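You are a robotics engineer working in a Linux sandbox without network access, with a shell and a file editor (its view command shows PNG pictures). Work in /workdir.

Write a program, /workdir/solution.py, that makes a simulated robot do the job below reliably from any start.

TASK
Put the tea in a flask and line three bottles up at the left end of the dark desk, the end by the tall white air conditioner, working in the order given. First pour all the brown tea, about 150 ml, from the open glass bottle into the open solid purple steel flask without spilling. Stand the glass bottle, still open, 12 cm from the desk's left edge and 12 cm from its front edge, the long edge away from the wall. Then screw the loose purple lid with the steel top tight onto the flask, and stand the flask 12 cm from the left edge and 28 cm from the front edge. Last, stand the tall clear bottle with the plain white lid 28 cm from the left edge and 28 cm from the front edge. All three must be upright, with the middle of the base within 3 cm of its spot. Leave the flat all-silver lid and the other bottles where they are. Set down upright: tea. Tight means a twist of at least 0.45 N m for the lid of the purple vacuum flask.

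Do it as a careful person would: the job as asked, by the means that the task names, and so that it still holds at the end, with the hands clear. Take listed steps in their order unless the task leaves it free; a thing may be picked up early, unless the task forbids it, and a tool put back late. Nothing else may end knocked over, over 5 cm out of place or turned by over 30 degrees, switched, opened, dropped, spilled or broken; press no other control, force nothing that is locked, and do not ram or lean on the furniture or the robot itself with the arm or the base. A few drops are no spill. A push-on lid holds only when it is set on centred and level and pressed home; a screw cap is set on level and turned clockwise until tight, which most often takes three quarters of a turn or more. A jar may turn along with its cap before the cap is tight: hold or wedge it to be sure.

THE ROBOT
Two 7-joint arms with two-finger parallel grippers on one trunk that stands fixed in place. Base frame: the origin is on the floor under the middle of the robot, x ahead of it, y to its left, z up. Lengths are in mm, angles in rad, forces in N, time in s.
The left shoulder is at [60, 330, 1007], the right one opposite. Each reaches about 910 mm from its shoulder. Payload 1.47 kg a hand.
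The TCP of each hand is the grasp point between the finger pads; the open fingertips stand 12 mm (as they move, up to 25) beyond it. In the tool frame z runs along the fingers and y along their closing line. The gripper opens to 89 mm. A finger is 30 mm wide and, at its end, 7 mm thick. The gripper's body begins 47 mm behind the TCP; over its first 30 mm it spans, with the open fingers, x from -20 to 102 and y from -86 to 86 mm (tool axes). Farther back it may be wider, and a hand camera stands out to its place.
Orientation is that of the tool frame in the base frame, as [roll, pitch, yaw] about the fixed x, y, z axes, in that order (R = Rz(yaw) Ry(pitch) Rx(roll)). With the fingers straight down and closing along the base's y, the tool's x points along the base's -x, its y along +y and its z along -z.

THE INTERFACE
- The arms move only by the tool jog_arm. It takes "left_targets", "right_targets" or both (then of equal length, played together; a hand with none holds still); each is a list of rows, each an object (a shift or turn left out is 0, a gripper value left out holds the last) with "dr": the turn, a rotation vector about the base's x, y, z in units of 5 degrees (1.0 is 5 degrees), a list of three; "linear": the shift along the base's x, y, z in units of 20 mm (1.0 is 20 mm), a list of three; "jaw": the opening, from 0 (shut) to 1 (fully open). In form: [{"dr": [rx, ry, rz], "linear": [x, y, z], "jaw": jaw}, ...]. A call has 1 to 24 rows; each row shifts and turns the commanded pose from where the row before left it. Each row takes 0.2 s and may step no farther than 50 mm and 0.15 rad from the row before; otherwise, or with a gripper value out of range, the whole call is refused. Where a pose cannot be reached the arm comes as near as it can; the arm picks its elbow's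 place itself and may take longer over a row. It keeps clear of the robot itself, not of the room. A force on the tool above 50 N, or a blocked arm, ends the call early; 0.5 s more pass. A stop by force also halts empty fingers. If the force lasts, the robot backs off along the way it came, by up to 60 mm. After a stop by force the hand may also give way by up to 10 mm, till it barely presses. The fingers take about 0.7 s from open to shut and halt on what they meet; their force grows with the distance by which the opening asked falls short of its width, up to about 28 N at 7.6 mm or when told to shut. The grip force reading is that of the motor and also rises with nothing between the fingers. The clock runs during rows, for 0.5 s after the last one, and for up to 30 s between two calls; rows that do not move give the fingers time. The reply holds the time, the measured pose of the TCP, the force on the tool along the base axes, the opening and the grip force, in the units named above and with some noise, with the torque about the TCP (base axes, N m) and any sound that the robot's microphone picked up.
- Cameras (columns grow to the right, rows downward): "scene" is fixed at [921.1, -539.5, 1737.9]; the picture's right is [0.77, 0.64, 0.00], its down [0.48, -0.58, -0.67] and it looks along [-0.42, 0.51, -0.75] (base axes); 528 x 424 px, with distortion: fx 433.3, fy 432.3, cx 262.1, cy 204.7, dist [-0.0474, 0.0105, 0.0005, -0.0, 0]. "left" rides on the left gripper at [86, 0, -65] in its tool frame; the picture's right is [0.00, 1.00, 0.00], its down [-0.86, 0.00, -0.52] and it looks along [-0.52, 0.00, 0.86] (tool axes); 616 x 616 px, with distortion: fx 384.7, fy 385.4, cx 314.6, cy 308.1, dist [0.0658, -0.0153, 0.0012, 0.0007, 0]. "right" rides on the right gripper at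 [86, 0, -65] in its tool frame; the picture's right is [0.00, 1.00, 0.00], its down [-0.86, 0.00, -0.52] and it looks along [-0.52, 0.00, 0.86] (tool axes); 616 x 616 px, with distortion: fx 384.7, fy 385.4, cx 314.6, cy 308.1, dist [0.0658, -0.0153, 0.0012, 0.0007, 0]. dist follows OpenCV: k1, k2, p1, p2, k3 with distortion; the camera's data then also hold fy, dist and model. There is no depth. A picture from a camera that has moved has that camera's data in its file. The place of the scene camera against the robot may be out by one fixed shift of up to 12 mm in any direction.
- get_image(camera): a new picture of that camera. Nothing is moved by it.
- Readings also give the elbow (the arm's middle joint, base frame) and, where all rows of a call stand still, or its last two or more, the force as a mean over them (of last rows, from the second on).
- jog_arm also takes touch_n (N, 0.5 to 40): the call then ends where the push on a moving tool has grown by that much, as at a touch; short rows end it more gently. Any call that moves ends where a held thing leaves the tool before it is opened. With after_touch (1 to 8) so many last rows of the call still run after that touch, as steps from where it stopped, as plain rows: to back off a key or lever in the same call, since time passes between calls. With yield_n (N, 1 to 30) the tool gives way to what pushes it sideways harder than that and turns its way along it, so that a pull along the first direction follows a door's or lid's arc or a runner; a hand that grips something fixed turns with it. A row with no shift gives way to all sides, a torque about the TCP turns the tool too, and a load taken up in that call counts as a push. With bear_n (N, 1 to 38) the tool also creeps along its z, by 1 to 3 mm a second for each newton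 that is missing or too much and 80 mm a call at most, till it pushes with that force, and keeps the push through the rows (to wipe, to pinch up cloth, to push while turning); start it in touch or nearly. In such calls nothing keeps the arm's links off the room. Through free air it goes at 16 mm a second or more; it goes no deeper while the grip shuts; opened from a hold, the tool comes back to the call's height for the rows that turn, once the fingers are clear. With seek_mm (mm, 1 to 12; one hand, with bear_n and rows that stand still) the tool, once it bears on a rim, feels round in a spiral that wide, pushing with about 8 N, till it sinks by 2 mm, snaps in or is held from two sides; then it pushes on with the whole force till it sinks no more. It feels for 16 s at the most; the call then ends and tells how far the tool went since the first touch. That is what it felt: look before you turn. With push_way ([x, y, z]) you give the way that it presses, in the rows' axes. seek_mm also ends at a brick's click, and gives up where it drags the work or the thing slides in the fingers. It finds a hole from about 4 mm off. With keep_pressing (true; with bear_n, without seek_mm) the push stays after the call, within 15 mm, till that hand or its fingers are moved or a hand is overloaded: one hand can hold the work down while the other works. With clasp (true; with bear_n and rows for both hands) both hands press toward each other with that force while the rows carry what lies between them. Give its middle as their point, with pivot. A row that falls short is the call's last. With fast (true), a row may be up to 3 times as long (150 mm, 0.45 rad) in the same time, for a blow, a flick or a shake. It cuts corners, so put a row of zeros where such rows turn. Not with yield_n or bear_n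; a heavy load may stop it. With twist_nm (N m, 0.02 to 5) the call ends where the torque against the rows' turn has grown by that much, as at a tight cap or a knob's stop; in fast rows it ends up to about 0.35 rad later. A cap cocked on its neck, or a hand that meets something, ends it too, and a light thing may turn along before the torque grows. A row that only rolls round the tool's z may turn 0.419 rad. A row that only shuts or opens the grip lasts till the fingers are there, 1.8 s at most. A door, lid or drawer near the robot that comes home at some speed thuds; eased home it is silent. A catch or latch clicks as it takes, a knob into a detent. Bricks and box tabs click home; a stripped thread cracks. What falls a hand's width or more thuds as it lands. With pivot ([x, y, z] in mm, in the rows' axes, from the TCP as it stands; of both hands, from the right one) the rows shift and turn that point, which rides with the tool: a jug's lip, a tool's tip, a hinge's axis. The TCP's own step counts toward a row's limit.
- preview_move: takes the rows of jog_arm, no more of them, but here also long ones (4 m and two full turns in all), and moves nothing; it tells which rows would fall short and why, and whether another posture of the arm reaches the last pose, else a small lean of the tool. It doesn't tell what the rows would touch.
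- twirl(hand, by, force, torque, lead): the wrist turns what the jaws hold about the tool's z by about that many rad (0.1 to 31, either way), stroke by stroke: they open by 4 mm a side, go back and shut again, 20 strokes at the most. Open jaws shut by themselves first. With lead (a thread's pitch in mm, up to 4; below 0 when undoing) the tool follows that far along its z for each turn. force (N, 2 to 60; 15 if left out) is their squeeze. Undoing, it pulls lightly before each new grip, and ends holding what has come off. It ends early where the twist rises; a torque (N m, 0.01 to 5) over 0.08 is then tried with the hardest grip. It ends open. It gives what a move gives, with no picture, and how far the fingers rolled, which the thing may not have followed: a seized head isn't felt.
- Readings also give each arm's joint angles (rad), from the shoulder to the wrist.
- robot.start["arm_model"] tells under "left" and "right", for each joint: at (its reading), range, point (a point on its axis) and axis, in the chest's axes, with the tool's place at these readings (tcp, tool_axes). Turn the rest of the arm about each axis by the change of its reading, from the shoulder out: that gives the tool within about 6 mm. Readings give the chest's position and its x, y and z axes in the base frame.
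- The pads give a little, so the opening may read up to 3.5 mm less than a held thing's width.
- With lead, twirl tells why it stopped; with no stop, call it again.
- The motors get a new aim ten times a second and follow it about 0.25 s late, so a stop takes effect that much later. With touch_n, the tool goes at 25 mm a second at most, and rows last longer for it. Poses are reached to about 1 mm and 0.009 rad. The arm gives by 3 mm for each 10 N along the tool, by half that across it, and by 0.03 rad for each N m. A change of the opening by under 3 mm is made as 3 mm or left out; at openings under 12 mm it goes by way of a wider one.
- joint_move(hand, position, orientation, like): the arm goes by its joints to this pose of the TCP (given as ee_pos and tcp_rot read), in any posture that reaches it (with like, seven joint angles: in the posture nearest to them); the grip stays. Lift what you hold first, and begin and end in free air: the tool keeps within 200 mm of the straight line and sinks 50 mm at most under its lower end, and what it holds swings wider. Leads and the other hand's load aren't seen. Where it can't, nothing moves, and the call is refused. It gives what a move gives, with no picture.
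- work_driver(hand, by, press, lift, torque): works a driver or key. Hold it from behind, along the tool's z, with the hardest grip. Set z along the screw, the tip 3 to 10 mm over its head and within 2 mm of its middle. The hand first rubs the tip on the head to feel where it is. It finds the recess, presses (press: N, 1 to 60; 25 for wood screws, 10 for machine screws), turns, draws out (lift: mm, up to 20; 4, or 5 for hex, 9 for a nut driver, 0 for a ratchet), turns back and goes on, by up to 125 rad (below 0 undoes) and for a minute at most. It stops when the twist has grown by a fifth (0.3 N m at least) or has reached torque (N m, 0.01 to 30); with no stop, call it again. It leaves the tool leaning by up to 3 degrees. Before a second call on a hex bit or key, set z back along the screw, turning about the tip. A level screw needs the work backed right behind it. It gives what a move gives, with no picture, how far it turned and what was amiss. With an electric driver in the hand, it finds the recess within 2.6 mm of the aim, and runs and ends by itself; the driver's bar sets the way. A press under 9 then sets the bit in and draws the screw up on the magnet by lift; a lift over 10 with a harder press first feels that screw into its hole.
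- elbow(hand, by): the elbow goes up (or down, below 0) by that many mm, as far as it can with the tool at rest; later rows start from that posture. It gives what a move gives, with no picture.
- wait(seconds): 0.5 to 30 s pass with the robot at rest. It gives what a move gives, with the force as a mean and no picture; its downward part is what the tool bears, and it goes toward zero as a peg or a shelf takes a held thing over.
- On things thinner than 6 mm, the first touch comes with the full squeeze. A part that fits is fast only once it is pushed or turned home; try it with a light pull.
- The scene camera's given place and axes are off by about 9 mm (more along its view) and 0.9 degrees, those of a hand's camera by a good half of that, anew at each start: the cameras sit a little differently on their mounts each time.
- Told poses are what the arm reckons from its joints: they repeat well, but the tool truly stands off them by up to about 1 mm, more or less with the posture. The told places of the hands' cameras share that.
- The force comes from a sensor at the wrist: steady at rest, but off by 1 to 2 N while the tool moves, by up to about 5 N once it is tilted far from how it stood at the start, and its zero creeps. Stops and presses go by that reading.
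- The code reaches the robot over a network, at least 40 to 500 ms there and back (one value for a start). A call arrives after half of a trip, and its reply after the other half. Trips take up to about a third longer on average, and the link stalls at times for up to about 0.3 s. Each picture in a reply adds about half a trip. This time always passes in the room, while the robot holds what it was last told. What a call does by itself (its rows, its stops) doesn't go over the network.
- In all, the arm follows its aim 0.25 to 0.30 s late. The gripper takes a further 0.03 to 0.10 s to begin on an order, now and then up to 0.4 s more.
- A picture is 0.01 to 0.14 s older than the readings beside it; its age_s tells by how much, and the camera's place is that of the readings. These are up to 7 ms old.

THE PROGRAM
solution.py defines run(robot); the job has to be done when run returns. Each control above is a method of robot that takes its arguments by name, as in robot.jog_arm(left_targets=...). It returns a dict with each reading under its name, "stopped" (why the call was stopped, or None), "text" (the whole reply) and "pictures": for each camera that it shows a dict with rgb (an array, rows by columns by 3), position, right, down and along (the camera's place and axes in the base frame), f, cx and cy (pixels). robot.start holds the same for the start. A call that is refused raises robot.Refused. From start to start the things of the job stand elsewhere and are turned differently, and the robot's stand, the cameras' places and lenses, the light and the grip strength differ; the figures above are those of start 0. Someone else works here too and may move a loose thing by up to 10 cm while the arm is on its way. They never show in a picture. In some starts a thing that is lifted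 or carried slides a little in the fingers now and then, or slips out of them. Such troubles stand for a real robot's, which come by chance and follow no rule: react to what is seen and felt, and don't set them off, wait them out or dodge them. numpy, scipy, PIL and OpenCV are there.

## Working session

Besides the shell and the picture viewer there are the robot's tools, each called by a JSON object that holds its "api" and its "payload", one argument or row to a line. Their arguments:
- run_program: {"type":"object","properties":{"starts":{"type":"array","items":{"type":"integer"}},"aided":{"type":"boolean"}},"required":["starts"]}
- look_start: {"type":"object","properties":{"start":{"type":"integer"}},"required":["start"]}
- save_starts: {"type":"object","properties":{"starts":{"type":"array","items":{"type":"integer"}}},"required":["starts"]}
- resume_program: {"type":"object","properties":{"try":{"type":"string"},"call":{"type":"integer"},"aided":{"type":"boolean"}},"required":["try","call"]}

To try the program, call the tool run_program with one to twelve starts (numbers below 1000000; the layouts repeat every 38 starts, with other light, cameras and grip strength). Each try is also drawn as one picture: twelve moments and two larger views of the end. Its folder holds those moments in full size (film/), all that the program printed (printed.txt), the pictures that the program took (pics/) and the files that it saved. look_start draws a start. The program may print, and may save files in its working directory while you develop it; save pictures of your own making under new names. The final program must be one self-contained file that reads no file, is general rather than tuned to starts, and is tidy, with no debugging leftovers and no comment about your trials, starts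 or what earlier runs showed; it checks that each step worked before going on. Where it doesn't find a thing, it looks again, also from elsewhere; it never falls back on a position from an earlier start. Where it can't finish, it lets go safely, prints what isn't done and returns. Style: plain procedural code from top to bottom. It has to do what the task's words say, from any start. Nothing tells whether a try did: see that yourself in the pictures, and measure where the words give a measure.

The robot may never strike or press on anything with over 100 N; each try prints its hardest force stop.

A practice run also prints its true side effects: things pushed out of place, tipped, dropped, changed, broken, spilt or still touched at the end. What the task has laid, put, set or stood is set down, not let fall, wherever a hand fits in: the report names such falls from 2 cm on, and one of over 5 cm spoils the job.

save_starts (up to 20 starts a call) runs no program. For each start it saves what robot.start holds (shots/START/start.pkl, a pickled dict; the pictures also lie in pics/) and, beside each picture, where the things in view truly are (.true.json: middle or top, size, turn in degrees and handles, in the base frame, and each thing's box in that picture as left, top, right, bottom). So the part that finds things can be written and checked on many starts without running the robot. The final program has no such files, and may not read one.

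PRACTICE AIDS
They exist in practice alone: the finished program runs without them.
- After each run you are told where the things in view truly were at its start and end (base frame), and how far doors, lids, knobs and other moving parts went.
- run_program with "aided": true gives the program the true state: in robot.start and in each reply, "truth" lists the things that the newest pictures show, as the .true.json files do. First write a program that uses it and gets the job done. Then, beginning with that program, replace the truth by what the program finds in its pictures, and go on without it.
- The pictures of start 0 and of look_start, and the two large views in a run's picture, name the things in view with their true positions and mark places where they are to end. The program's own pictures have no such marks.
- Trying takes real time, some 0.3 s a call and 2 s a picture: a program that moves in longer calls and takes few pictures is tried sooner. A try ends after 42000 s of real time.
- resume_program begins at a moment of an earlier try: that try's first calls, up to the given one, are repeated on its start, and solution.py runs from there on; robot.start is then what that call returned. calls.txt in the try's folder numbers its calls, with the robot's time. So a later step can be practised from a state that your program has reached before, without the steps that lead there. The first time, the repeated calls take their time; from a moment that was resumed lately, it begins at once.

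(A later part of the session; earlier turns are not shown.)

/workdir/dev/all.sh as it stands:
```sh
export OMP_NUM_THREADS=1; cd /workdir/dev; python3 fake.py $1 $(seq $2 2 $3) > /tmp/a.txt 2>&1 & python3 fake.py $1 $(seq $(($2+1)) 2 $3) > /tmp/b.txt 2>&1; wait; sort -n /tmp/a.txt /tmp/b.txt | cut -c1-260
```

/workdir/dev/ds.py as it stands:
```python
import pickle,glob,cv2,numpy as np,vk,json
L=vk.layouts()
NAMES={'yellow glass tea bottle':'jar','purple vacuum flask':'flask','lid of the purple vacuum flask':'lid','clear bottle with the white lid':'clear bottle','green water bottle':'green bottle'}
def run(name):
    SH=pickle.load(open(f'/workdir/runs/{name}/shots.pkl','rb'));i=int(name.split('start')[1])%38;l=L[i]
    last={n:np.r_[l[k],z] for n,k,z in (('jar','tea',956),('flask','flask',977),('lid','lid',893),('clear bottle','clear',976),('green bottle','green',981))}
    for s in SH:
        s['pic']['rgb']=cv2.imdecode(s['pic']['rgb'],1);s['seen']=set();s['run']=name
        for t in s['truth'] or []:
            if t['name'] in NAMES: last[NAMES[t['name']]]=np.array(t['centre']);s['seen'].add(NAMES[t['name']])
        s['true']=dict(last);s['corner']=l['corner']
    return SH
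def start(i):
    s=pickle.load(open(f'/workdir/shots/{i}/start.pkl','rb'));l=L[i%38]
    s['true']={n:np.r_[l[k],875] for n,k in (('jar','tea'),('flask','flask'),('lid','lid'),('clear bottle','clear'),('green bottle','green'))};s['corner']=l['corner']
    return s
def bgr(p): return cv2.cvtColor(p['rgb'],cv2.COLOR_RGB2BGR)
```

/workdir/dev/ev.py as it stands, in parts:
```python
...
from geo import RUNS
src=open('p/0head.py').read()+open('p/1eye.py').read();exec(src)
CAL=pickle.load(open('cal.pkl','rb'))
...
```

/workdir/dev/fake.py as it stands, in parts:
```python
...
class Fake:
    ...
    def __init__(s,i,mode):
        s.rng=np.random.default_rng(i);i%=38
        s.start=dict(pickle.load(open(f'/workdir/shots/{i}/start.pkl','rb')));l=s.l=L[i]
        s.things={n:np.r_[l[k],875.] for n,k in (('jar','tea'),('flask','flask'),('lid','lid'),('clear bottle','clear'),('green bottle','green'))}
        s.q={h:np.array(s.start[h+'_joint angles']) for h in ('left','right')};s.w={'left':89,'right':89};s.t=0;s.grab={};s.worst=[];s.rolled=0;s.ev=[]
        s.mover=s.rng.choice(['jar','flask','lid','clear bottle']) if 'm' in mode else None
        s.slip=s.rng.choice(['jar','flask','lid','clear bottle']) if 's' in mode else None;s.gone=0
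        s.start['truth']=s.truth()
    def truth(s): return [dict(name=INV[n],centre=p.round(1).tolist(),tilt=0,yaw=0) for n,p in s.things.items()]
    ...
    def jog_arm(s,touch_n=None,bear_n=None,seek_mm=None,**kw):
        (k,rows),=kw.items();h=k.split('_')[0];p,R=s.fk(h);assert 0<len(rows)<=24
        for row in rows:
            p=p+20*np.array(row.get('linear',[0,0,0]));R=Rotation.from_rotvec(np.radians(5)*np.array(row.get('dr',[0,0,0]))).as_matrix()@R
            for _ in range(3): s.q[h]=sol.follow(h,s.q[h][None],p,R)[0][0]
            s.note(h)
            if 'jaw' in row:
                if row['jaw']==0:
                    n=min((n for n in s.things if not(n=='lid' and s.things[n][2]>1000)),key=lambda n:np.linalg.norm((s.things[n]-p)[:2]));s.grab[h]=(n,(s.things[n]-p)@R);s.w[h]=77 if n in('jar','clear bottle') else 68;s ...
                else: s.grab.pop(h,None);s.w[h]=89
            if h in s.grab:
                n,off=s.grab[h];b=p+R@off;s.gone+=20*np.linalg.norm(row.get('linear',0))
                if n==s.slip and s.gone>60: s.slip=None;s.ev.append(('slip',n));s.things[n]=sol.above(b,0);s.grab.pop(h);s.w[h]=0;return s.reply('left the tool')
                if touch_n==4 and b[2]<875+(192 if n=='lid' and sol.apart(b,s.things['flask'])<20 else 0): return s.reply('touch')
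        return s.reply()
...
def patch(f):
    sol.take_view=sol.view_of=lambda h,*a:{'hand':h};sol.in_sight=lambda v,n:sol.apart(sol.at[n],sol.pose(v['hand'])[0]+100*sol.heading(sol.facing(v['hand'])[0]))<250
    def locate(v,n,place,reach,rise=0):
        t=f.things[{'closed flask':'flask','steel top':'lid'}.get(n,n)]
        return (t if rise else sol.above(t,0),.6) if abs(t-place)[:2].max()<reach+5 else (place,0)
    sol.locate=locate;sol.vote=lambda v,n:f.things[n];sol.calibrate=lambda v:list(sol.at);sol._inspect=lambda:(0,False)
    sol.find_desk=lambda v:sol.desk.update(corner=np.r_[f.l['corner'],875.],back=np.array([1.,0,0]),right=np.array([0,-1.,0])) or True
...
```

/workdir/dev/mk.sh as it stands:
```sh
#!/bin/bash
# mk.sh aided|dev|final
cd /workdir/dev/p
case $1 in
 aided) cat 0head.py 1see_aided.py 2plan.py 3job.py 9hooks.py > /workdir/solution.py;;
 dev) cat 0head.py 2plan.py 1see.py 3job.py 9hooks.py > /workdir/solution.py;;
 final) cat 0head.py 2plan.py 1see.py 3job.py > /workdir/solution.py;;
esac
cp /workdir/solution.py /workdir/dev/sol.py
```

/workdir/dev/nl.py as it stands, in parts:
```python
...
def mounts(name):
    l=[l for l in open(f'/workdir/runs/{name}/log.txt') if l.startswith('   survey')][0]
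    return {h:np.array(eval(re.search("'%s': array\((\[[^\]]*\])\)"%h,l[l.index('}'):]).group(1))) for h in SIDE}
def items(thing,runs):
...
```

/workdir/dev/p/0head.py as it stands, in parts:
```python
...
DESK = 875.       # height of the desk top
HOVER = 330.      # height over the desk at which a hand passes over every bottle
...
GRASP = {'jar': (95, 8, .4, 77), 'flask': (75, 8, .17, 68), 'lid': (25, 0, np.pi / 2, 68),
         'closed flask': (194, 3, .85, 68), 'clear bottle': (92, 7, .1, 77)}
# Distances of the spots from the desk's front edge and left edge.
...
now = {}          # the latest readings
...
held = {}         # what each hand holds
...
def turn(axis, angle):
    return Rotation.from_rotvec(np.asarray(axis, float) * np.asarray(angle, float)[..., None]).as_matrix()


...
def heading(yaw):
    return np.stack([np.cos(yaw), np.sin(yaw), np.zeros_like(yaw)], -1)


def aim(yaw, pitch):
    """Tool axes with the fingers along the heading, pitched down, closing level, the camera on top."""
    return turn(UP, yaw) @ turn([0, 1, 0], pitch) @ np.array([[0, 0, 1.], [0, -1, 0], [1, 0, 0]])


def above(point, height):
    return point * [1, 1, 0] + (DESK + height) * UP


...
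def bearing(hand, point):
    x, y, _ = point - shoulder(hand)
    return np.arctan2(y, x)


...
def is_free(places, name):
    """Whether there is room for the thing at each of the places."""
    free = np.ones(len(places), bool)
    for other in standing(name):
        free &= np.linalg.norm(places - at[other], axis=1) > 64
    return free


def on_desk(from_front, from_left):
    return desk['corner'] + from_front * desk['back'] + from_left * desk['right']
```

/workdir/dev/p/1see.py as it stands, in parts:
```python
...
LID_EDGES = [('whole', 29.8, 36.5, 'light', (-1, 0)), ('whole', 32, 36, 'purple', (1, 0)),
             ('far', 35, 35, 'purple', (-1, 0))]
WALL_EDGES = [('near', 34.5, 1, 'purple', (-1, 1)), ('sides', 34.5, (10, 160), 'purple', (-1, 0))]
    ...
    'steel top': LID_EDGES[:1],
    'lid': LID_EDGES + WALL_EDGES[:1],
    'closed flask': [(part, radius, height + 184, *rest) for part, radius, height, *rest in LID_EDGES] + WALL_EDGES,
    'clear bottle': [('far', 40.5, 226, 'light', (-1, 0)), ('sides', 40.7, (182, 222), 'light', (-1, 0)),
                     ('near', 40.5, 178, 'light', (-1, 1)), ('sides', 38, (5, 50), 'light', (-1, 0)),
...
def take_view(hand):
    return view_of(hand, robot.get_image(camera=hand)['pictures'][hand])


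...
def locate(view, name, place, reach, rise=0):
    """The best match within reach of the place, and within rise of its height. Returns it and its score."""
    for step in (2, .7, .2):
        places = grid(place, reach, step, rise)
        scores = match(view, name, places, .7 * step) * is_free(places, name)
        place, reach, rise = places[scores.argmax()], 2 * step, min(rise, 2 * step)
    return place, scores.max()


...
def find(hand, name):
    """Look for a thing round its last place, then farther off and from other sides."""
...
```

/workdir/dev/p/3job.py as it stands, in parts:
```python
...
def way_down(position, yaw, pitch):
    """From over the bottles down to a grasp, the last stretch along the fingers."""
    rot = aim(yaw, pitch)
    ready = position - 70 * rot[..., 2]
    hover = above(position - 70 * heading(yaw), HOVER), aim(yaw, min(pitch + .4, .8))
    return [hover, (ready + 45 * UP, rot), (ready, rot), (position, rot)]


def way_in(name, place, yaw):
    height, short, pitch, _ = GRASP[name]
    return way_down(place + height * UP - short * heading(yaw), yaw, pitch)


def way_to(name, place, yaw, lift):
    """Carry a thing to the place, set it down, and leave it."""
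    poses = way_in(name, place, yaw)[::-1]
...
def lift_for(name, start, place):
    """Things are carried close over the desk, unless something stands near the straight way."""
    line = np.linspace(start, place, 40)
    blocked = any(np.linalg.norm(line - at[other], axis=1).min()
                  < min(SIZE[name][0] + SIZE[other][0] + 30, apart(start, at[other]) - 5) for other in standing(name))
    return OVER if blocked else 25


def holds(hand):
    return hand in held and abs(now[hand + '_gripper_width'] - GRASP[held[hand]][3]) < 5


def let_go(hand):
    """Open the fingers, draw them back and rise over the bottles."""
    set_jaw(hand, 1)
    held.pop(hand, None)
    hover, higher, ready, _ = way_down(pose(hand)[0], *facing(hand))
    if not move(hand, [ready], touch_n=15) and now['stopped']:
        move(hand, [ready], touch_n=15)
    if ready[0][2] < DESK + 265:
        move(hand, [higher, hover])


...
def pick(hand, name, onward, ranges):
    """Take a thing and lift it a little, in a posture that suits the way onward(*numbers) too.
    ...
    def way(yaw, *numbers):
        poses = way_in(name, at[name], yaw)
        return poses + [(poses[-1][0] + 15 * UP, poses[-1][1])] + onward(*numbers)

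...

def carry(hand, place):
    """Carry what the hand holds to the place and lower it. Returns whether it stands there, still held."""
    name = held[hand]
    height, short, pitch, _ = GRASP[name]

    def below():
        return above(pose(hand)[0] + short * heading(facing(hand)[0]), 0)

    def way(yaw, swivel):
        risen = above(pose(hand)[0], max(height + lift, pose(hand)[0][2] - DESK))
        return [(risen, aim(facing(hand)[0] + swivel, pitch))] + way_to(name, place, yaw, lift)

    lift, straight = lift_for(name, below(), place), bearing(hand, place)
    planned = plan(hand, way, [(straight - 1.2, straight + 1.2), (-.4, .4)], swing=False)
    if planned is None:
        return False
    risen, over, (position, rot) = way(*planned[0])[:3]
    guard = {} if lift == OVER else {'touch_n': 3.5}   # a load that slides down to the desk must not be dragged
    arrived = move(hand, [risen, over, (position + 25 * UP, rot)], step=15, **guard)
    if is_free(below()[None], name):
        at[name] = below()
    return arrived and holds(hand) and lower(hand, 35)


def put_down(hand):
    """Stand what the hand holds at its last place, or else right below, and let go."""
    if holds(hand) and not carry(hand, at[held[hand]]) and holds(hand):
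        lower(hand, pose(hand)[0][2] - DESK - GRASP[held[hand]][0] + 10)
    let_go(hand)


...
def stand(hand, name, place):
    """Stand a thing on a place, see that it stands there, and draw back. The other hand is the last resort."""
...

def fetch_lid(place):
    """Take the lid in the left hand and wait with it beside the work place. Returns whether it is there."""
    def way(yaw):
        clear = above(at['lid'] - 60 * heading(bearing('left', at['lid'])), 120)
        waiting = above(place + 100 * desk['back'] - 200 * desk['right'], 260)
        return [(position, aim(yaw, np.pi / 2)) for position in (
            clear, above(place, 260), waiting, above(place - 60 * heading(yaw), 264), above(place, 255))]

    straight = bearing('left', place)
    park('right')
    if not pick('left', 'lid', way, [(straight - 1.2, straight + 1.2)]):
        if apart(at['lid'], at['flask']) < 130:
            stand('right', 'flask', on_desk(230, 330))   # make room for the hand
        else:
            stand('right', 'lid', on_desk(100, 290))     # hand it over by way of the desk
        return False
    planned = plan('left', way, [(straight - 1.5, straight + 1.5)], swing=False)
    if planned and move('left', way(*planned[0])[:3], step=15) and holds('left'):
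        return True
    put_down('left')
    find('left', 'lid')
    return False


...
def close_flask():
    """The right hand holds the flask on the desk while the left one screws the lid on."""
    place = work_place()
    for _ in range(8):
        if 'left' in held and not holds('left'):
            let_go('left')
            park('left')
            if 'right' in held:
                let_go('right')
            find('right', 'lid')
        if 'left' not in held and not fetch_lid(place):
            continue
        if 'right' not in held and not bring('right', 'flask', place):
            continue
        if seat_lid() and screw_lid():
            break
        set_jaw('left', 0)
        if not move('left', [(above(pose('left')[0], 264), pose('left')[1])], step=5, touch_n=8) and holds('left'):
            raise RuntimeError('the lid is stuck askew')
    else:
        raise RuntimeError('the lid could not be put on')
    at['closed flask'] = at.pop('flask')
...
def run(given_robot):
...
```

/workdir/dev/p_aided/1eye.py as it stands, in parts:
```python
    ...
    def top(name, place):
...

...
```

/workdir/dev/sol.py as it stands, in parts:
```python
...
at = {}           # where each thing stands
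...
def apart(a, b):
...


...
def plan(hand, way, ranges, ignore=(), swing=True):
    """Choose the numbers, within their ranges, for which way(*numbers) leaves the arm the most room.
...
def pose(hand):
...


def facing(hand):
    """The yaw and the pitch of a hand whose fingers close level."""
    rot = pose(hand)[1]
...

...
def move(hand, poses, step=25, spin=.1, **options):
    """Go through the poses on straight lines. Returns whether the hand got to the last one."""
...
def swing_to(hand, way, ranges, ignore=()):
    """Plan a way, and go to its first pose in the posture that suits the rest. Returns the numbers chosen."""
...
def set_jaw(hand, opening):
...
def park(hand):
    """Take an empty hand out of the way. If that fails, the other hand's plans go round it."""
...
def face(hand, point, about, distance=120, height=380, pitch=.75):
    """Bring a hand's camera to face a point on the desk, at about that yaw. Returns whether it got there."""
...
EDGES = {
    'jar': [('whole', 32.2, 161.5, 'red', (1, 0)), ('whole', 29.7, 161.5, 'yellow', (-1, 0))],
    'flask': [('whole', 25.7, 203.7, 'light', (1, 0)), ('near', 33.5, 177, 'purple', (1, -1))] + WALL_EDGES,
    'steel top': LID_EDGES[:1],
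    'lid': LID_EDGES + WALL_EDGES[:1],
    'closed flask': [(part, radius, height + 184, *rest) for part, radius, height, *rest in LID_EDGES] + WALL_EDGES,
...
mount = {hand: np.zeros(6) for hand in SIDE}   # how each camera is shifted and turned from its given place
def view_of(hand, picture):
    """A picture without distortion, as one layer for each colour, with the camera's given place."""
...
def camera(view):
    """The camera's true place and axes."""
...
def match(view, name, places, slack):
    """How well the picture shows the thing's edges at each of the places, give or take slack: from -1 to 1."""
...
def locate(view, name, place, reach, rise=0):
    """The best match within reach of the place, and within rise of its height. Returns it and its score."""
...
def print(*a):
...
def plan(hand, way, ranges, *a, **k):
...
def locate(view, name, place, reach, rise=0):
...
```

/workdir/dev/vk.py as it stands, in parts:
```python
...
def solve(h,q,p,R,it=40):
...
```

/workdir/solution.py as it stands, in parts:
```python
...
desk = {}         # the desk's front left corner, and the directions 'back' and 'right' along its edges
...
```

View /workdir/dev/z.png

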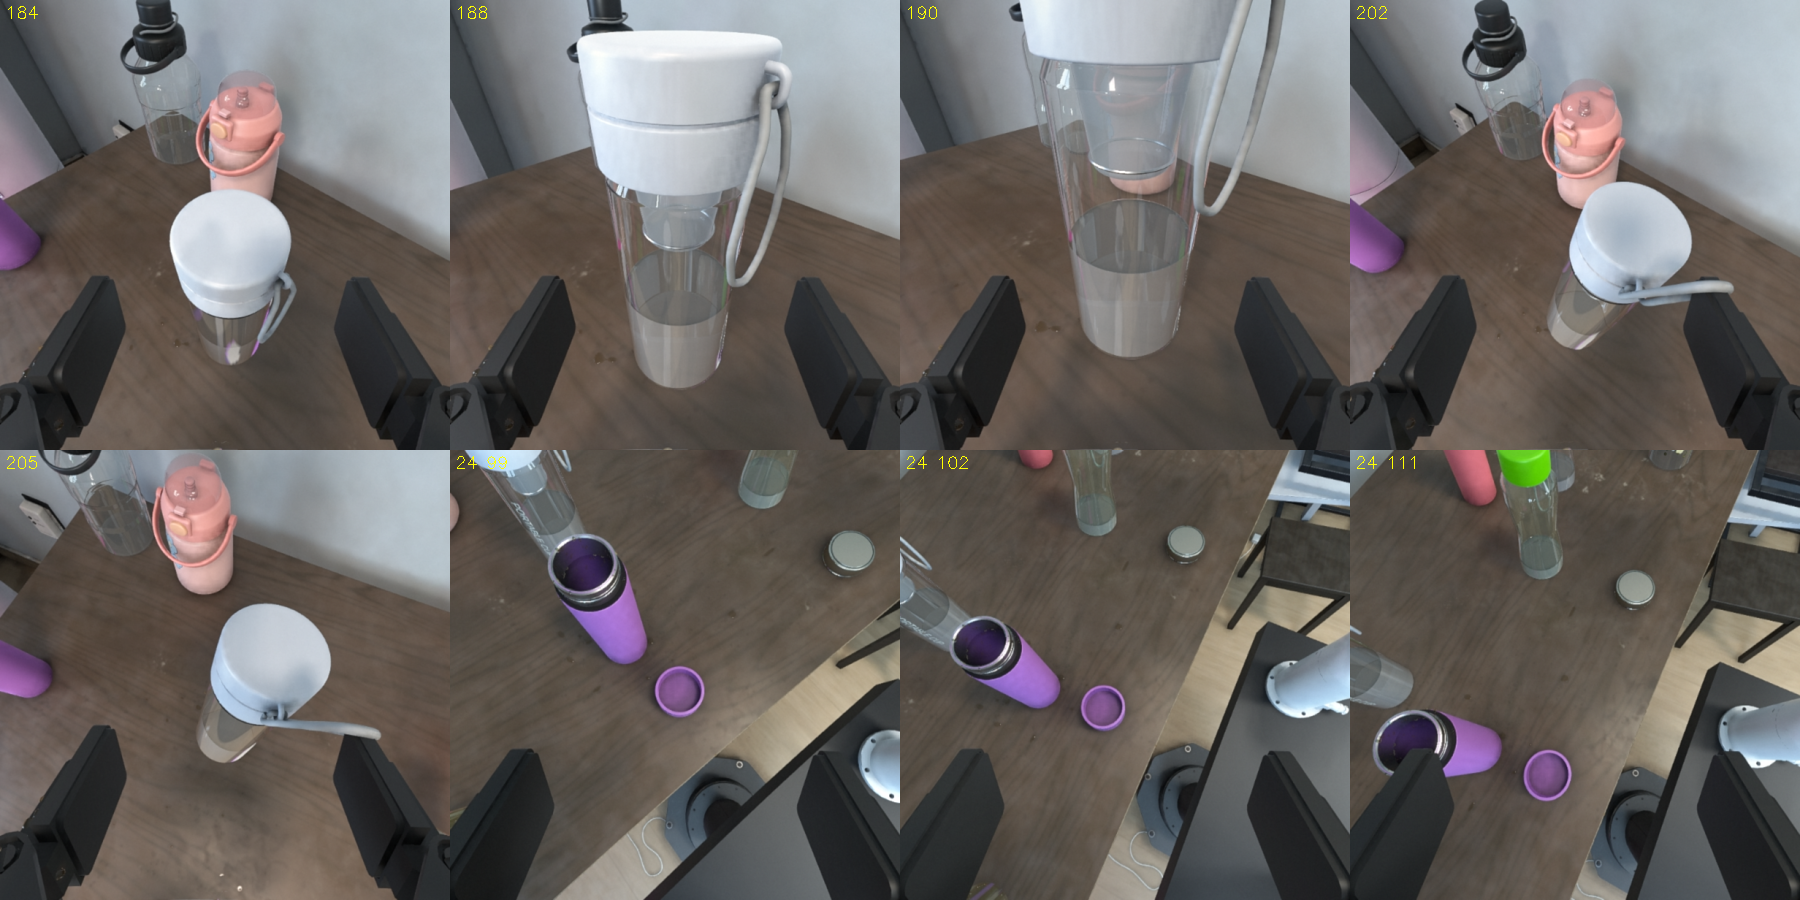

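```bash
cd /workdir/dev; cat > st.py <<'E'
from nl import *
SH=ds.run('013_start26');mount.update(mounts('013_start26'))
# triangulate the strap's lowest point and the lug
pts={'bottom':{184:(263,341),188:(740-450,285),190:(1208-900,213)},'lug':{184:(283,277),188:(778-450,68)}}
for k,d in pts.items():
    A=[];b=[]
    for s in SH:
        if s['n'] in d:
            v=view_of(s['cam'],s['pic']);P,R=camera(v);px=np.array(d[s['n']])*616/450
            ray=R@np.linalg.solve(v['lens'],np.r_[px,1]);ray/=np.linalg.norm(ray);M=np.eye(3)-np.outer(ray,ray);A.append(M);b.append(M@P)
    print(k,np.linalg.lstsq(np.vstack(A),np.concatenate(b),rcond=None)[0]-[750,-150,875])
SH=ds.run('013_start24');mount.update(mounts('013_start24'))
V=[(s['n'],view_of(s['cam'],s['pic'])) for s in SH if s['n']>98];t=np.array([394.,-90,875])
U=[(s['n'],view_of(s['cam'],s['pic'])) for s in SH if 'lid' in s['tag'] and s['n']<98];u=np.array([370.,-130,875])
at.update(flask=np.array([512.,-75,875]))
for r in (27,28,29,30,31):
  for e in ([('whole',r,36,'light',(1,0)),('far',35,35,'purple',(-1,0)),('near',34.5,1,'purple',(-1,1))],):
    EDGES['up']=e
    print(r,[ '%.2f %.1f'%(sc,apart(p,t)) for n,v in V for p,sc in [locate(v,'up',t,10)]],[ '%.2f %.1f'%(sc,apart(p,u)) for n,v in U for p,sc in [locate(v,'up',u,10)]])
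EDGES['up']=[('far',35,35,'purple',(-1,0)),('near',34.5,1,'purple',(-1,1))]
print([ '%.2f %.1f'%(sc,apart(p,t)) for n,v in V for p,sc in [locate(v,'up',t,10)]],[ '%.2f %.1f'%(sc,apart(p,u)) for n,v in U for p,sc in [locate(v,'up',u,10)]])
print([match(v,'steel top',t[None],1.5).round(2) for n,v in V],[match(v,'steel top',u[None]+[0,-1.5,0],1.5).round(2) for n,v in U])
E
python3 st.py 2>&1 | grep -v -e Warn -e return
```

```text
bottom [-12.3  -52.84 127.6 ]
lug [ -0.59 -45.99 222.41]
27 ['0.46 1.2', '0.49 2.5', '0.50 4.1', '0.48 3.7', '0.46 3.3'] ['0.27 2.0', '0.23 1.6', '0.34 1.8', '0.32 1.7', '0.24 1.3']
28 ['0.52 1.1', '0.55 1.6', '0.55 2.5', '0.54 3.0', '0.54 3.5'] ['0.17 1.4', '0.07 1.5', '0.22 1.8', '0.27 1.6', '0.19 1.7']
29 ['0.57 1.9', '0.59 1.0', '0.59 2.0', '0.59 3.0', '0.59 3.8'] ['0.13 1.0', '0.02 12.4', '0.13 2.0', '0.14 0.9', '0.14 0.9']
30 ['0.59 2.1', '0.60 0.9', '0.60 2.2', '0.60 3.0', '0.60 3.6'] ['0.19 0.4', '0.10 0.2', '0.19 1.4', '0.20 1.0', '0.18 1.3']
31 ['0.57 2.2', '0.57 1.1', '0.56 2.5', '0.57 2.8', '0.58 3.6'] ['0.29 1.2', '0.26 1.1', '0.47 2.0', '0.45 1.6', '0.35 1.6']
['0.59 2.0', '0.60 0.9', '0.61 1.7', '0.60 3.1', '0.59 3.8'] ['0.54 1.6', '0.38 1.4', '0.57 1.8', '0.48 1.6', '0.36 1.3']
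[array([-0.35]), array([-0.37]), array([-0.18]), array([-0.18]), array([-0.11])] [array([0.38]), array([0.48]), array([0.48]), array([0.51]), array([0.48])]
```

```bash
cd /workdir/dev; python3 - <<'E'
def sub(f,pairs):
    s=open(f).read()
    for a,b in pairs:
        assert s.count(a)==1,a
        s=s.replace(a,b)
    open(f,'w').write(s)
sub('p/0head.py',[("'clear bottle': (92, 7, .1, 77)","'clear bottle': (78, 7, .1, 77)")])
sub('p/1see.py',[("""    'lid': LID_EDGES + WALL_EDGES[:1],
""","""    'lid': LID_EDGES + WALL_EDGES[:1],
    'upturned lid': [('whole', 29.8, 36, 'light', (1, 0)), LID_EDGES[2], WALL_EDGES[0]],
"""),
("""        scores = match(view, name, places, .7 * step) * is_free(places, name)
""","""        shapes = ['lid', 'upturned lid'] if name == 'lid' else [name]
        scores = np.max([match(view, shape, places, .7 * step) for shape in shapes], 0) * is_free(places, name)
""")])
sub('p/3job.py',[("ready = position - 70 * rot","ready = position - 90 * rot"),("above(position - 70 * heading(yaw), HOVER)","above(position - 90 * heading(yaw), HOVER)"),
('''    set_jaw(hand, 1)
    held.pop(hand, None)
    hover, higher, ready, _ = way_down(pose(hand)[0], *facing(hand))
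    if not move(hand, [ready], touch_n=15) and now['stopped']:
''','''    position = pose(hand)[0]
    if holds(hand):   # fingers that have slid up a bottle come down first, from under its strap
        position[2] -= np.clip(position[2] - DESK - GRASP[held[hand]][0], 0, 30)
    set_jaw(hand, 1)
    held.pop(hand, None)
    hover, higher, ready, grasp = way_down(position, *facing(hand))
    if not move(hand, [grasp, ready], touch_n=15) and now['stopped']:
'''),
('''def carry(hand, place):''','''def below(hand):
    """The place on the desk under what the hand holds."""
    return above(pose(hand)[0] + GRASP[held[hand]][1] * heading(facing(hand)[0]), 0)


def note_place(hand):
    if is_free(below(hand)[None], held[hand]):
        at[held[hand]] = below(hand)


def carry(hand, place):'''),
('''    height, short, pitch, _ = GRASP[name]

    def below():
        return above(pose(hand)[0] + short * heading(facing(hand)[0]), 0)

''','''    height, _, pitch, _ = GRASP[name]

'''),
("lift_for(name, below(), place)","lift_for(name, below(hand), place)"),
('''    if is_free(below()[None], name):
        at[name] = below()
''','''    note_place(hand)
'''),
('''    if holds(hand) and not carry(hand, at[held[hand]]) and holds(hand):
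''','''    if not holds(hand):
        note_place(hand)
    elif not carry(hand, at[held[hand]]) and holds(hand):
'''),
('''def fetch_lid(place):''','''def turn_lid_over():
    """The right hand takes the upturned lid, and the left one takes it over by its top. Returns whether it has it."""
    meeting, across = above(on_desk(130, 400), 320), heading(np.pi / 2)

    def giving(roll):
        return [(meeting - gap * across, turn(across, roll) @ aim(np.pi / 2, 0)) for gap in (0, 130)]

    def taking(side):
        rot = turn(across, given[0] + np.sign(side) * np.pi / 2) @ aim(-np.pi / 2, 0)
        return [(meeting + gap * across, rot) for gap in (130, 14)]

    park('left')
    if not pick('right', 'lid', lambda: [], []) or not move('right', way_in('lid', at['lid'], facing('right')[0])[2::-1]):
        return False
    given = swing_to('right', giving, [(-.8, .8)])
    taken = None if given is None or not holds('right') else swing_to('left', taking, [(-1, 1)], ignore=('arm',))
    if taken is None:
        return False
    if not move('left', taking(*taken)[1:], touch_n=8) or not holds('right'):
        move('left', taking(*taken)[:1])
        return False
    set_jaw('left', 0)
    held['left'] = held.pop('right')
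    set_jaw('right', 1)
    move('right', giving(*given)[1:])
    park('right')
    return holds('left')


def fetch_lid(place):'''),
('''    straight = bearing('left', place)
    park('right')
    if not pick('left', 'lid', way, [(straight - 1.2, straight + 1.2)]):
        if apart(at['lid'], at['flask']) < 130:
            stand('right', 'flask', on_desk(230, 330))   # make room for the hand
        else:
            stand('right', 'lid', on_desk(100, 290))     # hand it over by way of the desk
        return False
    planned = plan('left', way, [(straight - 1.5, straight + 1.5)], swing=False)
    if planned and move('left', way(*planned[0])[:3], step=15) and holds('left'):
        return True
    put_down('left')
    find('left', 'lid')
    return False
''','''    yaws = [(bearing('left', place) - 1.4, bearing('left', place) + 1.4)]
    park('right')
    face('left', at['lid'], bearing('left', at['lid']))
    find('left', 'lid')
    upright = match(take_view('left'), 'steel top', at['lid'][None], 1)[0] > 0
    if upright and pick('left', 'lid', way, yaws):
        planned = plan('left', way, yaws, swing=False)
        return planned is not None and move('left', way(*planned[0])[:3], step=15) and holds('left')
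    if not upright and turn_lid_over():
        return swing_to('left', lambda yaw: way(yaw)[2:], yaws) is not None and holds('left')
    if not held and apart(at['lid'], at['flask']) < 130:
        stand('right', 'flask', on_desk(230, 330))   # make room for the hand
    elif not held:
        stand(*('right', 'left')[::1 if upright else -1][:1], 'lid', on_desk(100, 330))
    return False
'''),
('''        if 'left' in held and not holds('left'):
            let_go('left')
            park('left')
            if 'right' in held:
                let_go('right')
            find('right', 'lid')
        if 'left' not in held and not fetch_lid(place):
            continue
''','''        if 'left' in held and not holds('left'):
            put_down('left')
            park('left')
            if 'right' in held:
                let_go('right')
        if 'left' not in held and not fetch_lid(place):
            for hand in sorted(held):
                put_down(hand)
            continue
'''),
])
s=open('p/3job.py').read()
s=s.replace("""        stand(*('right', 'left')[::1 if upright else -1][:1], 'lid', on_desk(100, 330))
""","""        stand('right' if upright else 'left', 'lid', on_desk(100, 330))   # bring it within the other hand's reach
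""")
s=s.replace("""    if not pick('right', 'lid', lambda: [], []) or not move('right', way_in('lid', at['lid'], facing('right')[0])[2::-1]):
        return False
    given = swing_to('right', giving, [(-.8, .8)])
    taken = None if given is None or not holds('right') else swing_to('left', taking, [(-1, 1)], ignore=('arm',))
    if taken is None:
        return False
""","""    if not pick('right', 'lid', lambda: [], []):
        return False
    if not move('right', way_in('lid', at['lid'], facing('right')[0])[2::-1]):
        return False
    given = swing_to('right', giving, [(-.8, .8)])
    if given is None or not holds('right'):
        return False
    taken = swing_to('left', taking, [(-1, 1)], ignore=('arm',))
    if taken is None:
        return False
""")
open('p/3job.py','w').write(s)
# fake: flipped lid
s=open('fake.py').read()
s=s.replace("s.gone=0\n        s.start","s.gone=0;s.up='u' in mode\n        if s.up: s.slip='lid'\n        s.flipped=False\n        s.start")
s=s.replace("s.things[n]=sol.above(b,0);s.grab.pop(h)","s.flipped=s.up;s.things[n]=sol.above(b,0)+s.up*np.r_[s.rng.uniform(-10,50),s.rng.uniform(-50,50),0];s.grab.pop(h)")
s=s.replace("if not(n=='lid' and s.things[n][2]>1000))","if not(n=='lid' and 1000<s.things[n][2]<1100))")
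s=s.replace("s.w[h]=77 if","s.flipped&=len(s.grab)<2;s.grab[h]=(n,np.array([0,0,25.])) if n=='lid' else s.grab[h];s.w[h]=77 if")
s=s.replace("    sol.locate=locate;","    sol.match=lambda *a:[-1 if f.flipped else 1]\n    sol.locate=locate;")
open('fake.py','w').write(s)
E
cd ..; bash dev/mk.sh dev; timeout 570 bash dev/all.sh u 0 19 | sed 's/np.str_//g'
```

```text
0 ok 22s fails 0 [('slip', 'lid')] {'l::fetch_lid:[523. -93.]': -86, 'r::fetch_lid:[523. -93.]': -86}
1 ok 22s fails 0 [('slip', 'lid')] {'l::fetch_lid:[523. -93.]': -86, 'r::fetch_lid:[523. -93.]': -86}
2 ok 21s fails 0 [('slip', 'lid')] {'l::fetch_lid:[473. -43.]': -86, 'r::fetch_lid:[473. -43.]': -86}
3 ok 21s fails 0 [('slip', 'lid')] {'l::fetch_lid:[473. -93.]': -86, 'r::fetch_lid:[473. -93.]': -86}
4 ok 21s fails 0 [('slip', 'lid')] {'l::fetch_lid:[473. -43.]': -86, 'r::fetch_lid:[473. -43.]': -86}
5 ok 22s fails 0 [('slip', 'lid')] {'l::fetch_lid:[473. -93.]': -86, 'r::fetch_lid:[473. -93.]': -86}
6 ok 22s fails 0 [('slip', 'lid')] {'l::fetch_lid:[473.   7.]': -86, 'r::fetch_lid:[473.   7.]': -86}
7 ok 22s fails 0 [('slip', 'lid')] {'l::fetch_lid:[473. -43.]': -86, 'r::fetch_lid:[473. -43.]': -86}
8 ok 22s fails 0 [('slip', 'lid')] {'l::fetch_lid:[423.   7.]': -86, 'r::fetch_lid:[423.   7.]': -86}
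9 ok 23s fails 0 [('slip', 'lid')] {'l::fetch_lid:[523. -93.]': -86, 'r::fetch_lid:[523. -93.]': -86}
10 ok 22s fails 0 [('slip', 'lid')] {'l::fetch_lid:[473. -43.]': -86, 'r::fetch_lid:[473. -43.]': -86}
11 ok 23s fails 0 [('slip', 'lid')] {'l::fetch_lid:[473. -43.]': -86, 'r::fetch_lid:[473. -43.]': -86}
12 ok 23s fails 0 [('slip', 'lid')] {'l::fetch_lid:[473. -43.]': -86, 'r::fetch_lid:[473. -43.]': -86}
13 ok 23s fails 0 [('slip', 'lid')] {'l::fetch_lid:[523. -43.]': -86, 'r::fetch_lid:[523. -43.]': -86}
14 ok 22s fails 0 [('slip', 'lid')] {'l::fetch_lid:[473.   7.]': -86, 'r::fetch_lid:[473.   7.]': -86}
15 ok 23s fails 0 [('slip', 'lid')] {'l::fetch_lid:[473. -93.]': -86, 'r::fetch_lid:[473. -93.]': -86}
16 ok 22s fails 0 [('slip', 'lid')] {'l::fetch_lid:[473.   7.]': -86, 'r::fetch_lid:[473.   7.]': -86}
17 ok 22s fails 0 [('slip', 'lid')] {'l::fetch_lid:[473.   7.]': -86, 'r::fetch_lid:[473.   7.]': -86}
18 ok 22s fails 0 [('slip', 'lid')] {'l::fetch_lid:[523. -43.]': -86, 'r::fetch_lid:[523. -43.]': -86}
19 ok 21s fails 0 [('slip', 'lid')] {'l::fetch_lid:[423. -43.]': -86, 'r::fetch_lid:[423. -43.]': -86}
```

```bash
cd /workdir; cat > dev/res.py <<'E'
# res.py RUN CALL "python code run instead of the job's first steps"; builds solution.py for resume_program
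import sys,pickle,subprocess,numpy as np
from nl import mounts
import ds
name,call,code=sys.argv[1],int(sys.argv[2]),sys.argv[3]
subprocess.run(['bash','/workdir/dev/mk.sh','dev'])
i=int(name.split('start')[1]);S=ds.start(i%38);SH=ds.run(name)
s=[s for s in SH if s['n']<=call][-1]
open('/workdir/solution.py','a').write(f'''
from numpy import array
def _run(r):
    global robot
    robot = r
    robot.start = dict(robot.start, arm_model={S['arm_model']!r})
    now.update(robot.start); robot.h = 'left'
    mount.update({mounts(name)!r}); at.update({s['at']!r})
    desk.update(corner=array({list(map(float,S['corner']))+[875.]}), back=array([1.,0,0]), right=array([0,-1.,0]))
    try:
        {code}
    except RuntimeError as e: print('Not done', e)
''')
E
cd dev; python3 res.py 013_start24 98 "at['jar']=on_desk(120,120); close_flask()" 2>&1 | grep -v -e Warn -e return; tail -12 ../solution.py | cut -c1-200; sed -n 96,100p ../runs/013_start24/calls.txt | cut -c1-150
```

```text
from numpy import array
def _run(r):
    global robot
    robot = r
    robot.start = dict(robot.start, arm_model={'left': {'at': [0.79343, -0.22427, -0.04014, 1.29346, -0.01012, 2.06787, -2.39494], 'range': [[-3.05433, 3.05433], [-2.02458, 2.05949], [-3.05433, 3.0543
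    now.update(robot.start); robot.h = 'left'
    mount.update({'left': array([ 2.3 , -0.28, 14.75,  1.67,  1.28, -0.96]), 'right': array([ 1.77, -2.05,  8.91,  1.49, -0.12,  3.35])}); at.update({'flask': array([513.78, -73.53, 875.  ]), 'lid': a
    desk.update(corner=array([293.0, 350.0, 875.0]), back=array([1.,0,0]), right=array([0,-1.,0]))
    try:
        at['jar']=on_desk(120,120); close_flask()
    except RuntimeError as e: print('Not done', e)
96 199.9 s jog_arm
97 203.3 s jog_arm
98 205.9 s jog_arm
99 205.9 s get_image
100 210.2 s joint_move
```

{"api": "resume_program", "payload": {
  "try": "013_start24",
  "call": 98,
  "aided": true
}}

```text
start 24: the program ran to its end; ended at 411 s after 70 calls; force stops 0; side effects: none; picture: runs/014_start24/film.png
truly, at the start (base frame, mm): yellow glass tea bottle middle [533.0, -295.0, 956.0], turned -100.0 degrees; purple vacuum flask middle [512.0, -75.0, 977.0], turned -92.0 degrees; desk top [646.0, -350.0, 875.0], turned -90.0 degrees; clear bottle with the white lid middle [700.0, -100.0, 976.0], turned -90.0 degrees; lid of the purple vacuum flask middle [370.0, -130.0, 893.0], turned -90.0 degrees
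truly, at the end (base frame, mm): yellow glass tea bottle middle [417.0, 230.0, 956.0], turned -30.0 degrees; purple vacuum flask middle [423.0, -77.0, 977.0], turned -90.0 degrees; clear bottle with the white lid middle [700.0, -100.0, 976.0], turned -90.0 degrees; lid of the purple vacuum flask middle [423.0, -77.0, 1077.0], turned 126.0 degrees; lid of the clear bottle with the white lid middle [700.0, -105.0, 1053.0], turned -90.0 degrees; lid of the green water bottle middle [590.0, -439.0, 1077.0], turned -82.0 degrees; green water bottle middle [589.0, -434.0, 981.0], turned -82.0 degrees; lid of the yellow glass tea bottle middle [400.0, -450.0, 886.0], turned -90.0 degrees
truly, parts that move: catch button of the pink jug slides from 0 (shut) to 3 (open) mm: -0 at the start, -0 to -0 on the way, -0 at the end; stiff carrying ring of the black bottle turns from -14 (shut) to 90 (open) degrees: -14.5 at the start, -14.5 to -14.5 on the way, -14.5 at the end; stiff handle of the pink jug turns from -30 (shut) to 90 (open) degrees: -30.9 at the start, -30.9 to -30.9 on the way, -30.9 at the end; flip cover of the pink jug turns from 0 (shut) to 125 (open) degrees: 0.2 at the start, 0.2 to 0.2 on the way, 0.2 at the end
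```

```bash
cd /workdir; sed 's/ q \[[^]]*\]//' runs/014_start24/log.txt | cut -c1-170 | sed -n '1,200p' | grep -v "^[0-9]* .*\(swing_to>move\|approach>move\)" | head -90
```

```text
   plan left face [-1.13] 0.5s
1 face><genexpr>>swing_to l t210 [318.8, -22.6, 1255.4] F [-1.1, 1.3, -0.2] w 88.4
   track l lid 110 0.60 shift 48.4 err [-0.6  0.5] 
   plan left park [0.4 1.5] 0.7s
5 turn_lid_over>park>swing_to l t217 [339.9, 530.4, 1305.5] F [-0.4, 0.3, -0.4] w 88.4
   plan right pick [0.95] 1.0s
7 turn_lid_over>pick>swing_to r t221 [340.5, -161.5, 1205.0] F [-0.2, -0.5, -0.6] w 88.9
   track r lid 10 0.61 shift 2.7 err [ 1.4 -1.3] 
   track r lid 10 0.62 shift 1.0 err [ 0.7 -2. ] 
   track r lid 10 0.61 shift 0.7 err [ 0.2 -2.5] 
   track r lid 10 0.55 shift 0.9 err [-0.3 -3.2] 
   track r lid 10 0.53 shift 0.3 err [-0.5 -3.4] 
19 turn_lid_over>pick>pause r t239 [393.4, -93.3, 900.6] F [-0.2, -0.2, -0.1] w 88.9
20 turn_lid_over>pick>set_jaw r t241 [393.3, -93.5, 899.8] F [-0.1, -0.3, 0.2] w 68.4
21 turn_lid_over>pick>move r t243 [393.9, -93.9, 915.3] F [0.1, -0.2, -0.5] w 68.4
      ~ lid [396. -91. 909.] tilt 180 yaw 149.0  in r [3.5 0.  6.3] 
22 turn_lid_over>pick>pause r t244 [393.9, -93.7, 915.2] F [0.0, -0.4, -1.0] w 68.4
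23 fetch_lid>turn_lid_over>move r t247 [340.9, -166.5, 1204.4] F [-0.1, -0.1, -1.0] w 68.4
      ~ lid [ 345. -161. 1202.] tilt 137 yaw 147.0  in r [3.3 0.1 6.5] 
   plan right turn_lid_over [0.8] 0.6s
24 fetch_lid>turn_lid_over>swing_to r t250 [423.4, -49.7, 1195.1] F [-0.2, 0.2, -0.4] w 68.4
      ~ lid [ 426.  -44. 1197.] tilt 90 yaw -180.0  in r [3.2 0.5 5.7] 
   plan left turn_lid_over [1.] 0.6s
26 fetch_lid>turn_lid_over>swing_to l t254 [423.3, 80.0, 1194.2] F [-2.9, 1.5, 1.3] w 88.4
28 fetch_lid>turn_lid_over>move l t260 [422.2, -36.3, 1195.0] F [-2.9, 1.3, 1.6] w 88.4
29 fetch_lid>turn_lid_over>set_jaw l t261 [423.8, -34.0, 1196.3] F [0.8, 2.7, 3.8] w 68.4
      ~ lid [ 424.  -44. 1195.] tilt 91 yaw 180.0  in l [ 1.1 -0.8 10. ] in r [2.9 0.4 5.7] 
30 fetch_lid>turn_lid_over>set_jaw r t264 [421.2, -49.8, 1192.6] F [-0.3, -0.2, 0.0] w 88.4
      ~ lid [ 421.  -45. 1194.] tilt 90 yaw 179.0  in l [ 0.  -0.7  9.3] in r [ 0.8 -1.2  4.8] 
31 fetch_lid>turn_lid_over>move r t265 [424.8, -180.7, 1197.3] F [-0.4, -0.6, 0.4] w 88.4
   plan right park [0.4  1.41] 0.9s
32 turn_lid_over>park>swing_to r t268 [339.5, -530.4, 1305.4] F [-0.1, -0.6, -0.4] w 88.4
   plan left fetch_lid [-0.87] 0.8s
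34 close_flask>fetch_lid>swing_to l t273 [523.3, 125.4, 1134.0] F [-0.4, 0.2, -0.6] w 68.4
      ~ lid [ 523.  124. 1125.] tilt 1 yaw 125.0  in l [0.9 1.2 9. ] 
   plan right pick [1.39 1.59] 2.4s
36 bring>pick>swing_to r t278 [496.7, -169.5, 1204.7] F [-0.4, 0.2, 0.1] w 88.4
   track r flask 10 0.57 shift 2.9 err [ 0.7 -1.2] 
   track r flask 10 0.55 shift 0.2 err [ 0.5 -1.2] 
   track r flask 10 0.45 shift 0.5 err [ 0.5 -1.7] 
   track r jar 110 0.18 shift 117.6 err [105.6  42.6] unseen
   track r flask 10 0.42 shift 1.8 err [0.5 0.1] 
   track r flask 10 0.62 shift 0.9 err [ 1.  -0.6] 
48 bring>pick>pause r t297 [511.7, -83.3, 949.9] F [0.0, 0.1, 0.1] w 88.4
49 bring>pick>set_jaw r t299 [511.5, -83.2, 949.9] F [-0.3, -0.1, 0.8] w 68.4
50 bring>pick>move r t300 [512.0, -83.5, 965.2] F [0.1, 0.5, -3.7] w 68.4
      ~ flask [513. -75. 992.] tilt 0 yaw -92.0  in r [27.9 -0.6  3.9] 
51 bring>pick>pause r t302 [512.0, -83.5, 965.0] F [0.2, 0.2, -3.7] w 68.4
   plan right carry [ 1.58 -0.01] 0.4s
52 bring>carry>move r t307 [422.9, -83.3, 974.8] F [-0.1, 0.2, -3.4] w 67.5
      ~ flask [ 423.  -76. 1001.] tilt 0 yaw -87.0  in r [27.1  0.1  2.7] 
53 carry>lower>move r t310 [423.0, -82.8, 951.6] F [-0.2, 0.0, -3.1] w 67.5 stopped in row 15 (right hand): TOUCH
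      ~ flask [423. -75. 977.] tilt 0 yaw -87.0  in r [26.4  0.1  3.3] 
54 close_flask>seat_lid>move l t314 [383.3, -29.8, 1138.6] F [-0.2, 0.0, -0.6] w 68.4
      ~ lid [ 383.  -30. 1129.] tilt 1 yaw 125.0  in l [-0.   0.4  9.6] 
   locate steel top [-1.1 -0.4  0.2] 0.39
   track l flask 10 0.40 shift 2.0 err [-2.1  0.1] 
56 close_flask>seat_lid>move l t315 [423.1, -74.5, 1129.9] F [0.1, 0.3, -0.8] w 68.4
      ~ lid [ 423.  -75. 1120.] tilt 0 yaw 125.0  in l [0.3 0.4 9.9] 
57 seat_lid>lower>move l t320 [422.8, -74.3, 1094.5] F [0.1, 0.5, -0.3] w 68.4 stopped in row 22 (left hand): TOUCH
      ~ lid [ 423.  -75. 1085.] tilt 0 yaw 125.0  in l [0.6 0.3 9.5] 
58 close_flask>seat_lid>set_jaw l t321 [422.9, -74.3, 1094.5] F [0.2, 0.3, -0.7] w 84.7
59 close_flask>seat_lid>move l t322 [423.0, -74.6, 1089.5] F [0.1, 0.3, -0.5] w 84.7
60 close_flask>screw_lid l t351 [423.9, -74.9, 1086.4] F [0.2, 0.2, -0.5] w 84.5 T [-0.04, 0.04, -0.01] [0.1, 0.0, 0.06] 6.004 fingers rolled: 6.004 strokes: 4
      ~ lid [ 423.  -75. 1081.] tilt 0 yaw 142.0  in l [-0.7  0.5  5.4] in r [128.9   0.2 -14.1] 
61 close_flask>screw_lid l t371 [423.7, -75.6, 1082.6] F [0.2, 0.0, -0.6] w 84.5 T [0.0, 0.04, -0.01] [0.07, 0.0, 0.02] 6.004 fingers rolled: 6.004 strokes: 3
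      ~ lid [ 423.  -75. 1077.] tilt 0 yaw 158.0  in l [0.8 0.3 5.6] in r [124.9   0.2 -13.8] 
62 close_flask>screw_lid l t393 [424.2, -75.1, 1083.5] F [-0.1, -0.2, -0.7] w 84.7 T [0.02, 0.0, -0.01] [0.02, 0.0, 0.06] 0.349 fingers rolled: 0.349 strokes: 2 stopped: 
      ~ flask [423. -77. 977.] tilt 0 yaw -90.0  in l [  0.1   0.8 106.5] in r [25.9  0.2  1.4] 
      ~ lid [ 423.  -77. 1077.] tilt 0 yaw 126.0  in l [0.5 2.1 6.5] in r [124.4   0.3 -15.7] 
63 close_flask>let_go>set_jaw l t394 [424.2, -75.1, 1083.4] F [0.0, -0.1, -0.8] w 88.9
64 close_flask>let_go>move l t398 [423.5, -74.6, 1174.0] F [-0.1, -0.2, -0.6] w 88.9
   track l jar 110 0.10 shift 117.4 err [ 96.  -61.5] unseen
   track l closed flask 10 0.39 shift 3.5 err [-0.5 -1. ] 
   plan left park [0.4  1.33] 0.5s
66 close_flask>park>swing_to l t402 [341.5, 528.5, 1304.7] F [-0.2, 0.1, -0.9] w 88.9
68 close_flask>let_go>set_jaw r t404 [423.0, -82.7, 951.7] F [-0.3, 0.2, 0.0] w 88.4
69 close_flask>let_go>move r t408 [423.6, -171.5, 966.3] F [0.0, 0.2, 0.3] w 88.4
70 close_flask>let_go>move r t410 [422.7, -172.4, 1205.4] F [0.2, -0.5, 0.0] w 88.4
```

View /workdir/runs/014_start24/film.png

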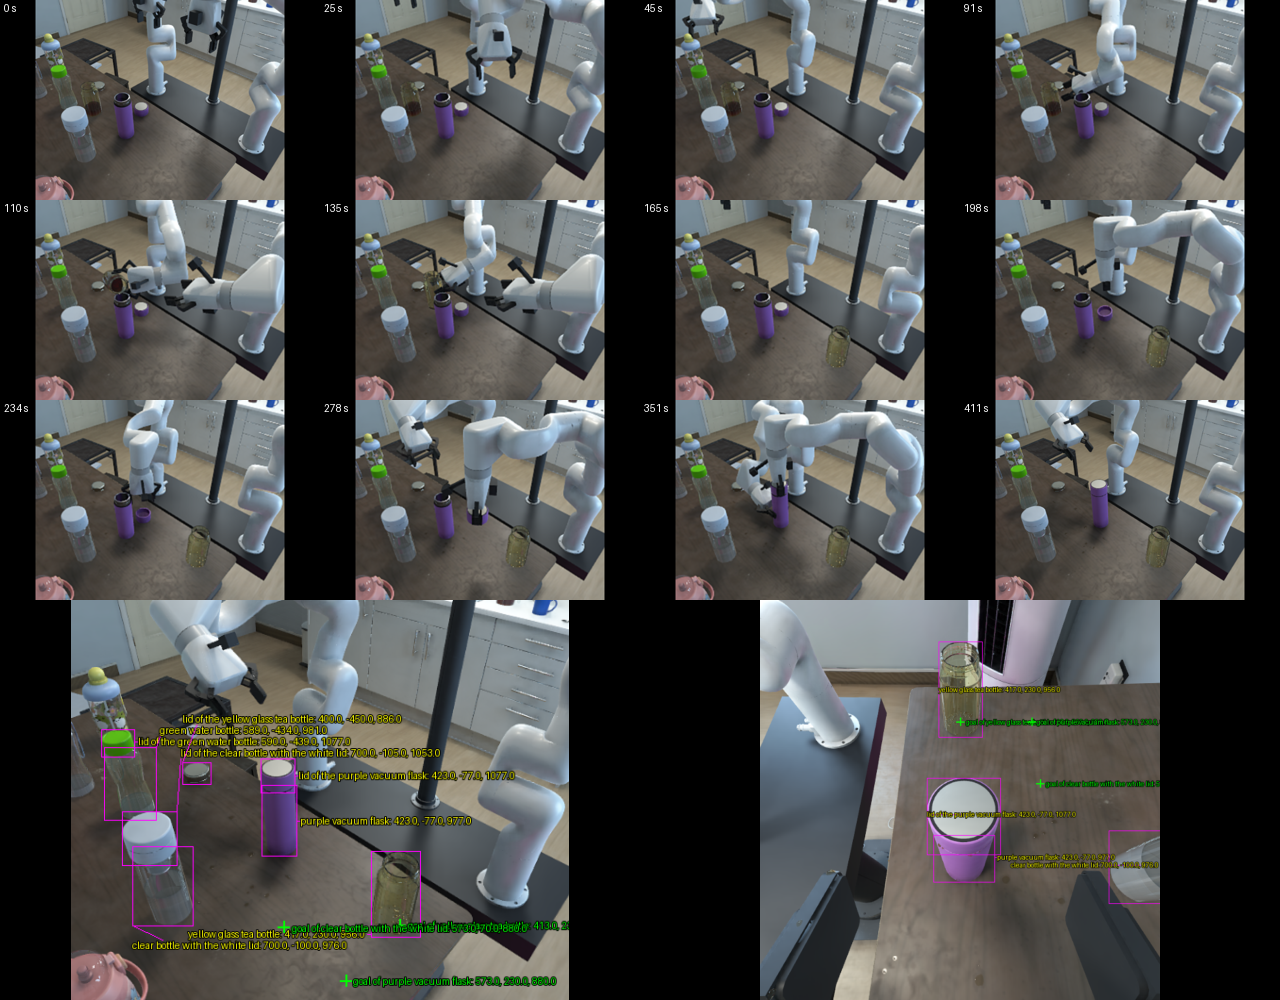

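```bash
cd /workdir/dev; python3 res.py 013_start26 198 "held['right']='clear bottle'; g=GRASP['clear bottle']; GRASP['clear bottle']=(92,)+g[1:]; let_go('right'); GRASP['clear bottle']=g; find('right','clear bottle'); stand('right','clear bottle',on_desk(280,280))" 2>&1 | grep -v -e Warn -e return
```

```text
(no output)
```

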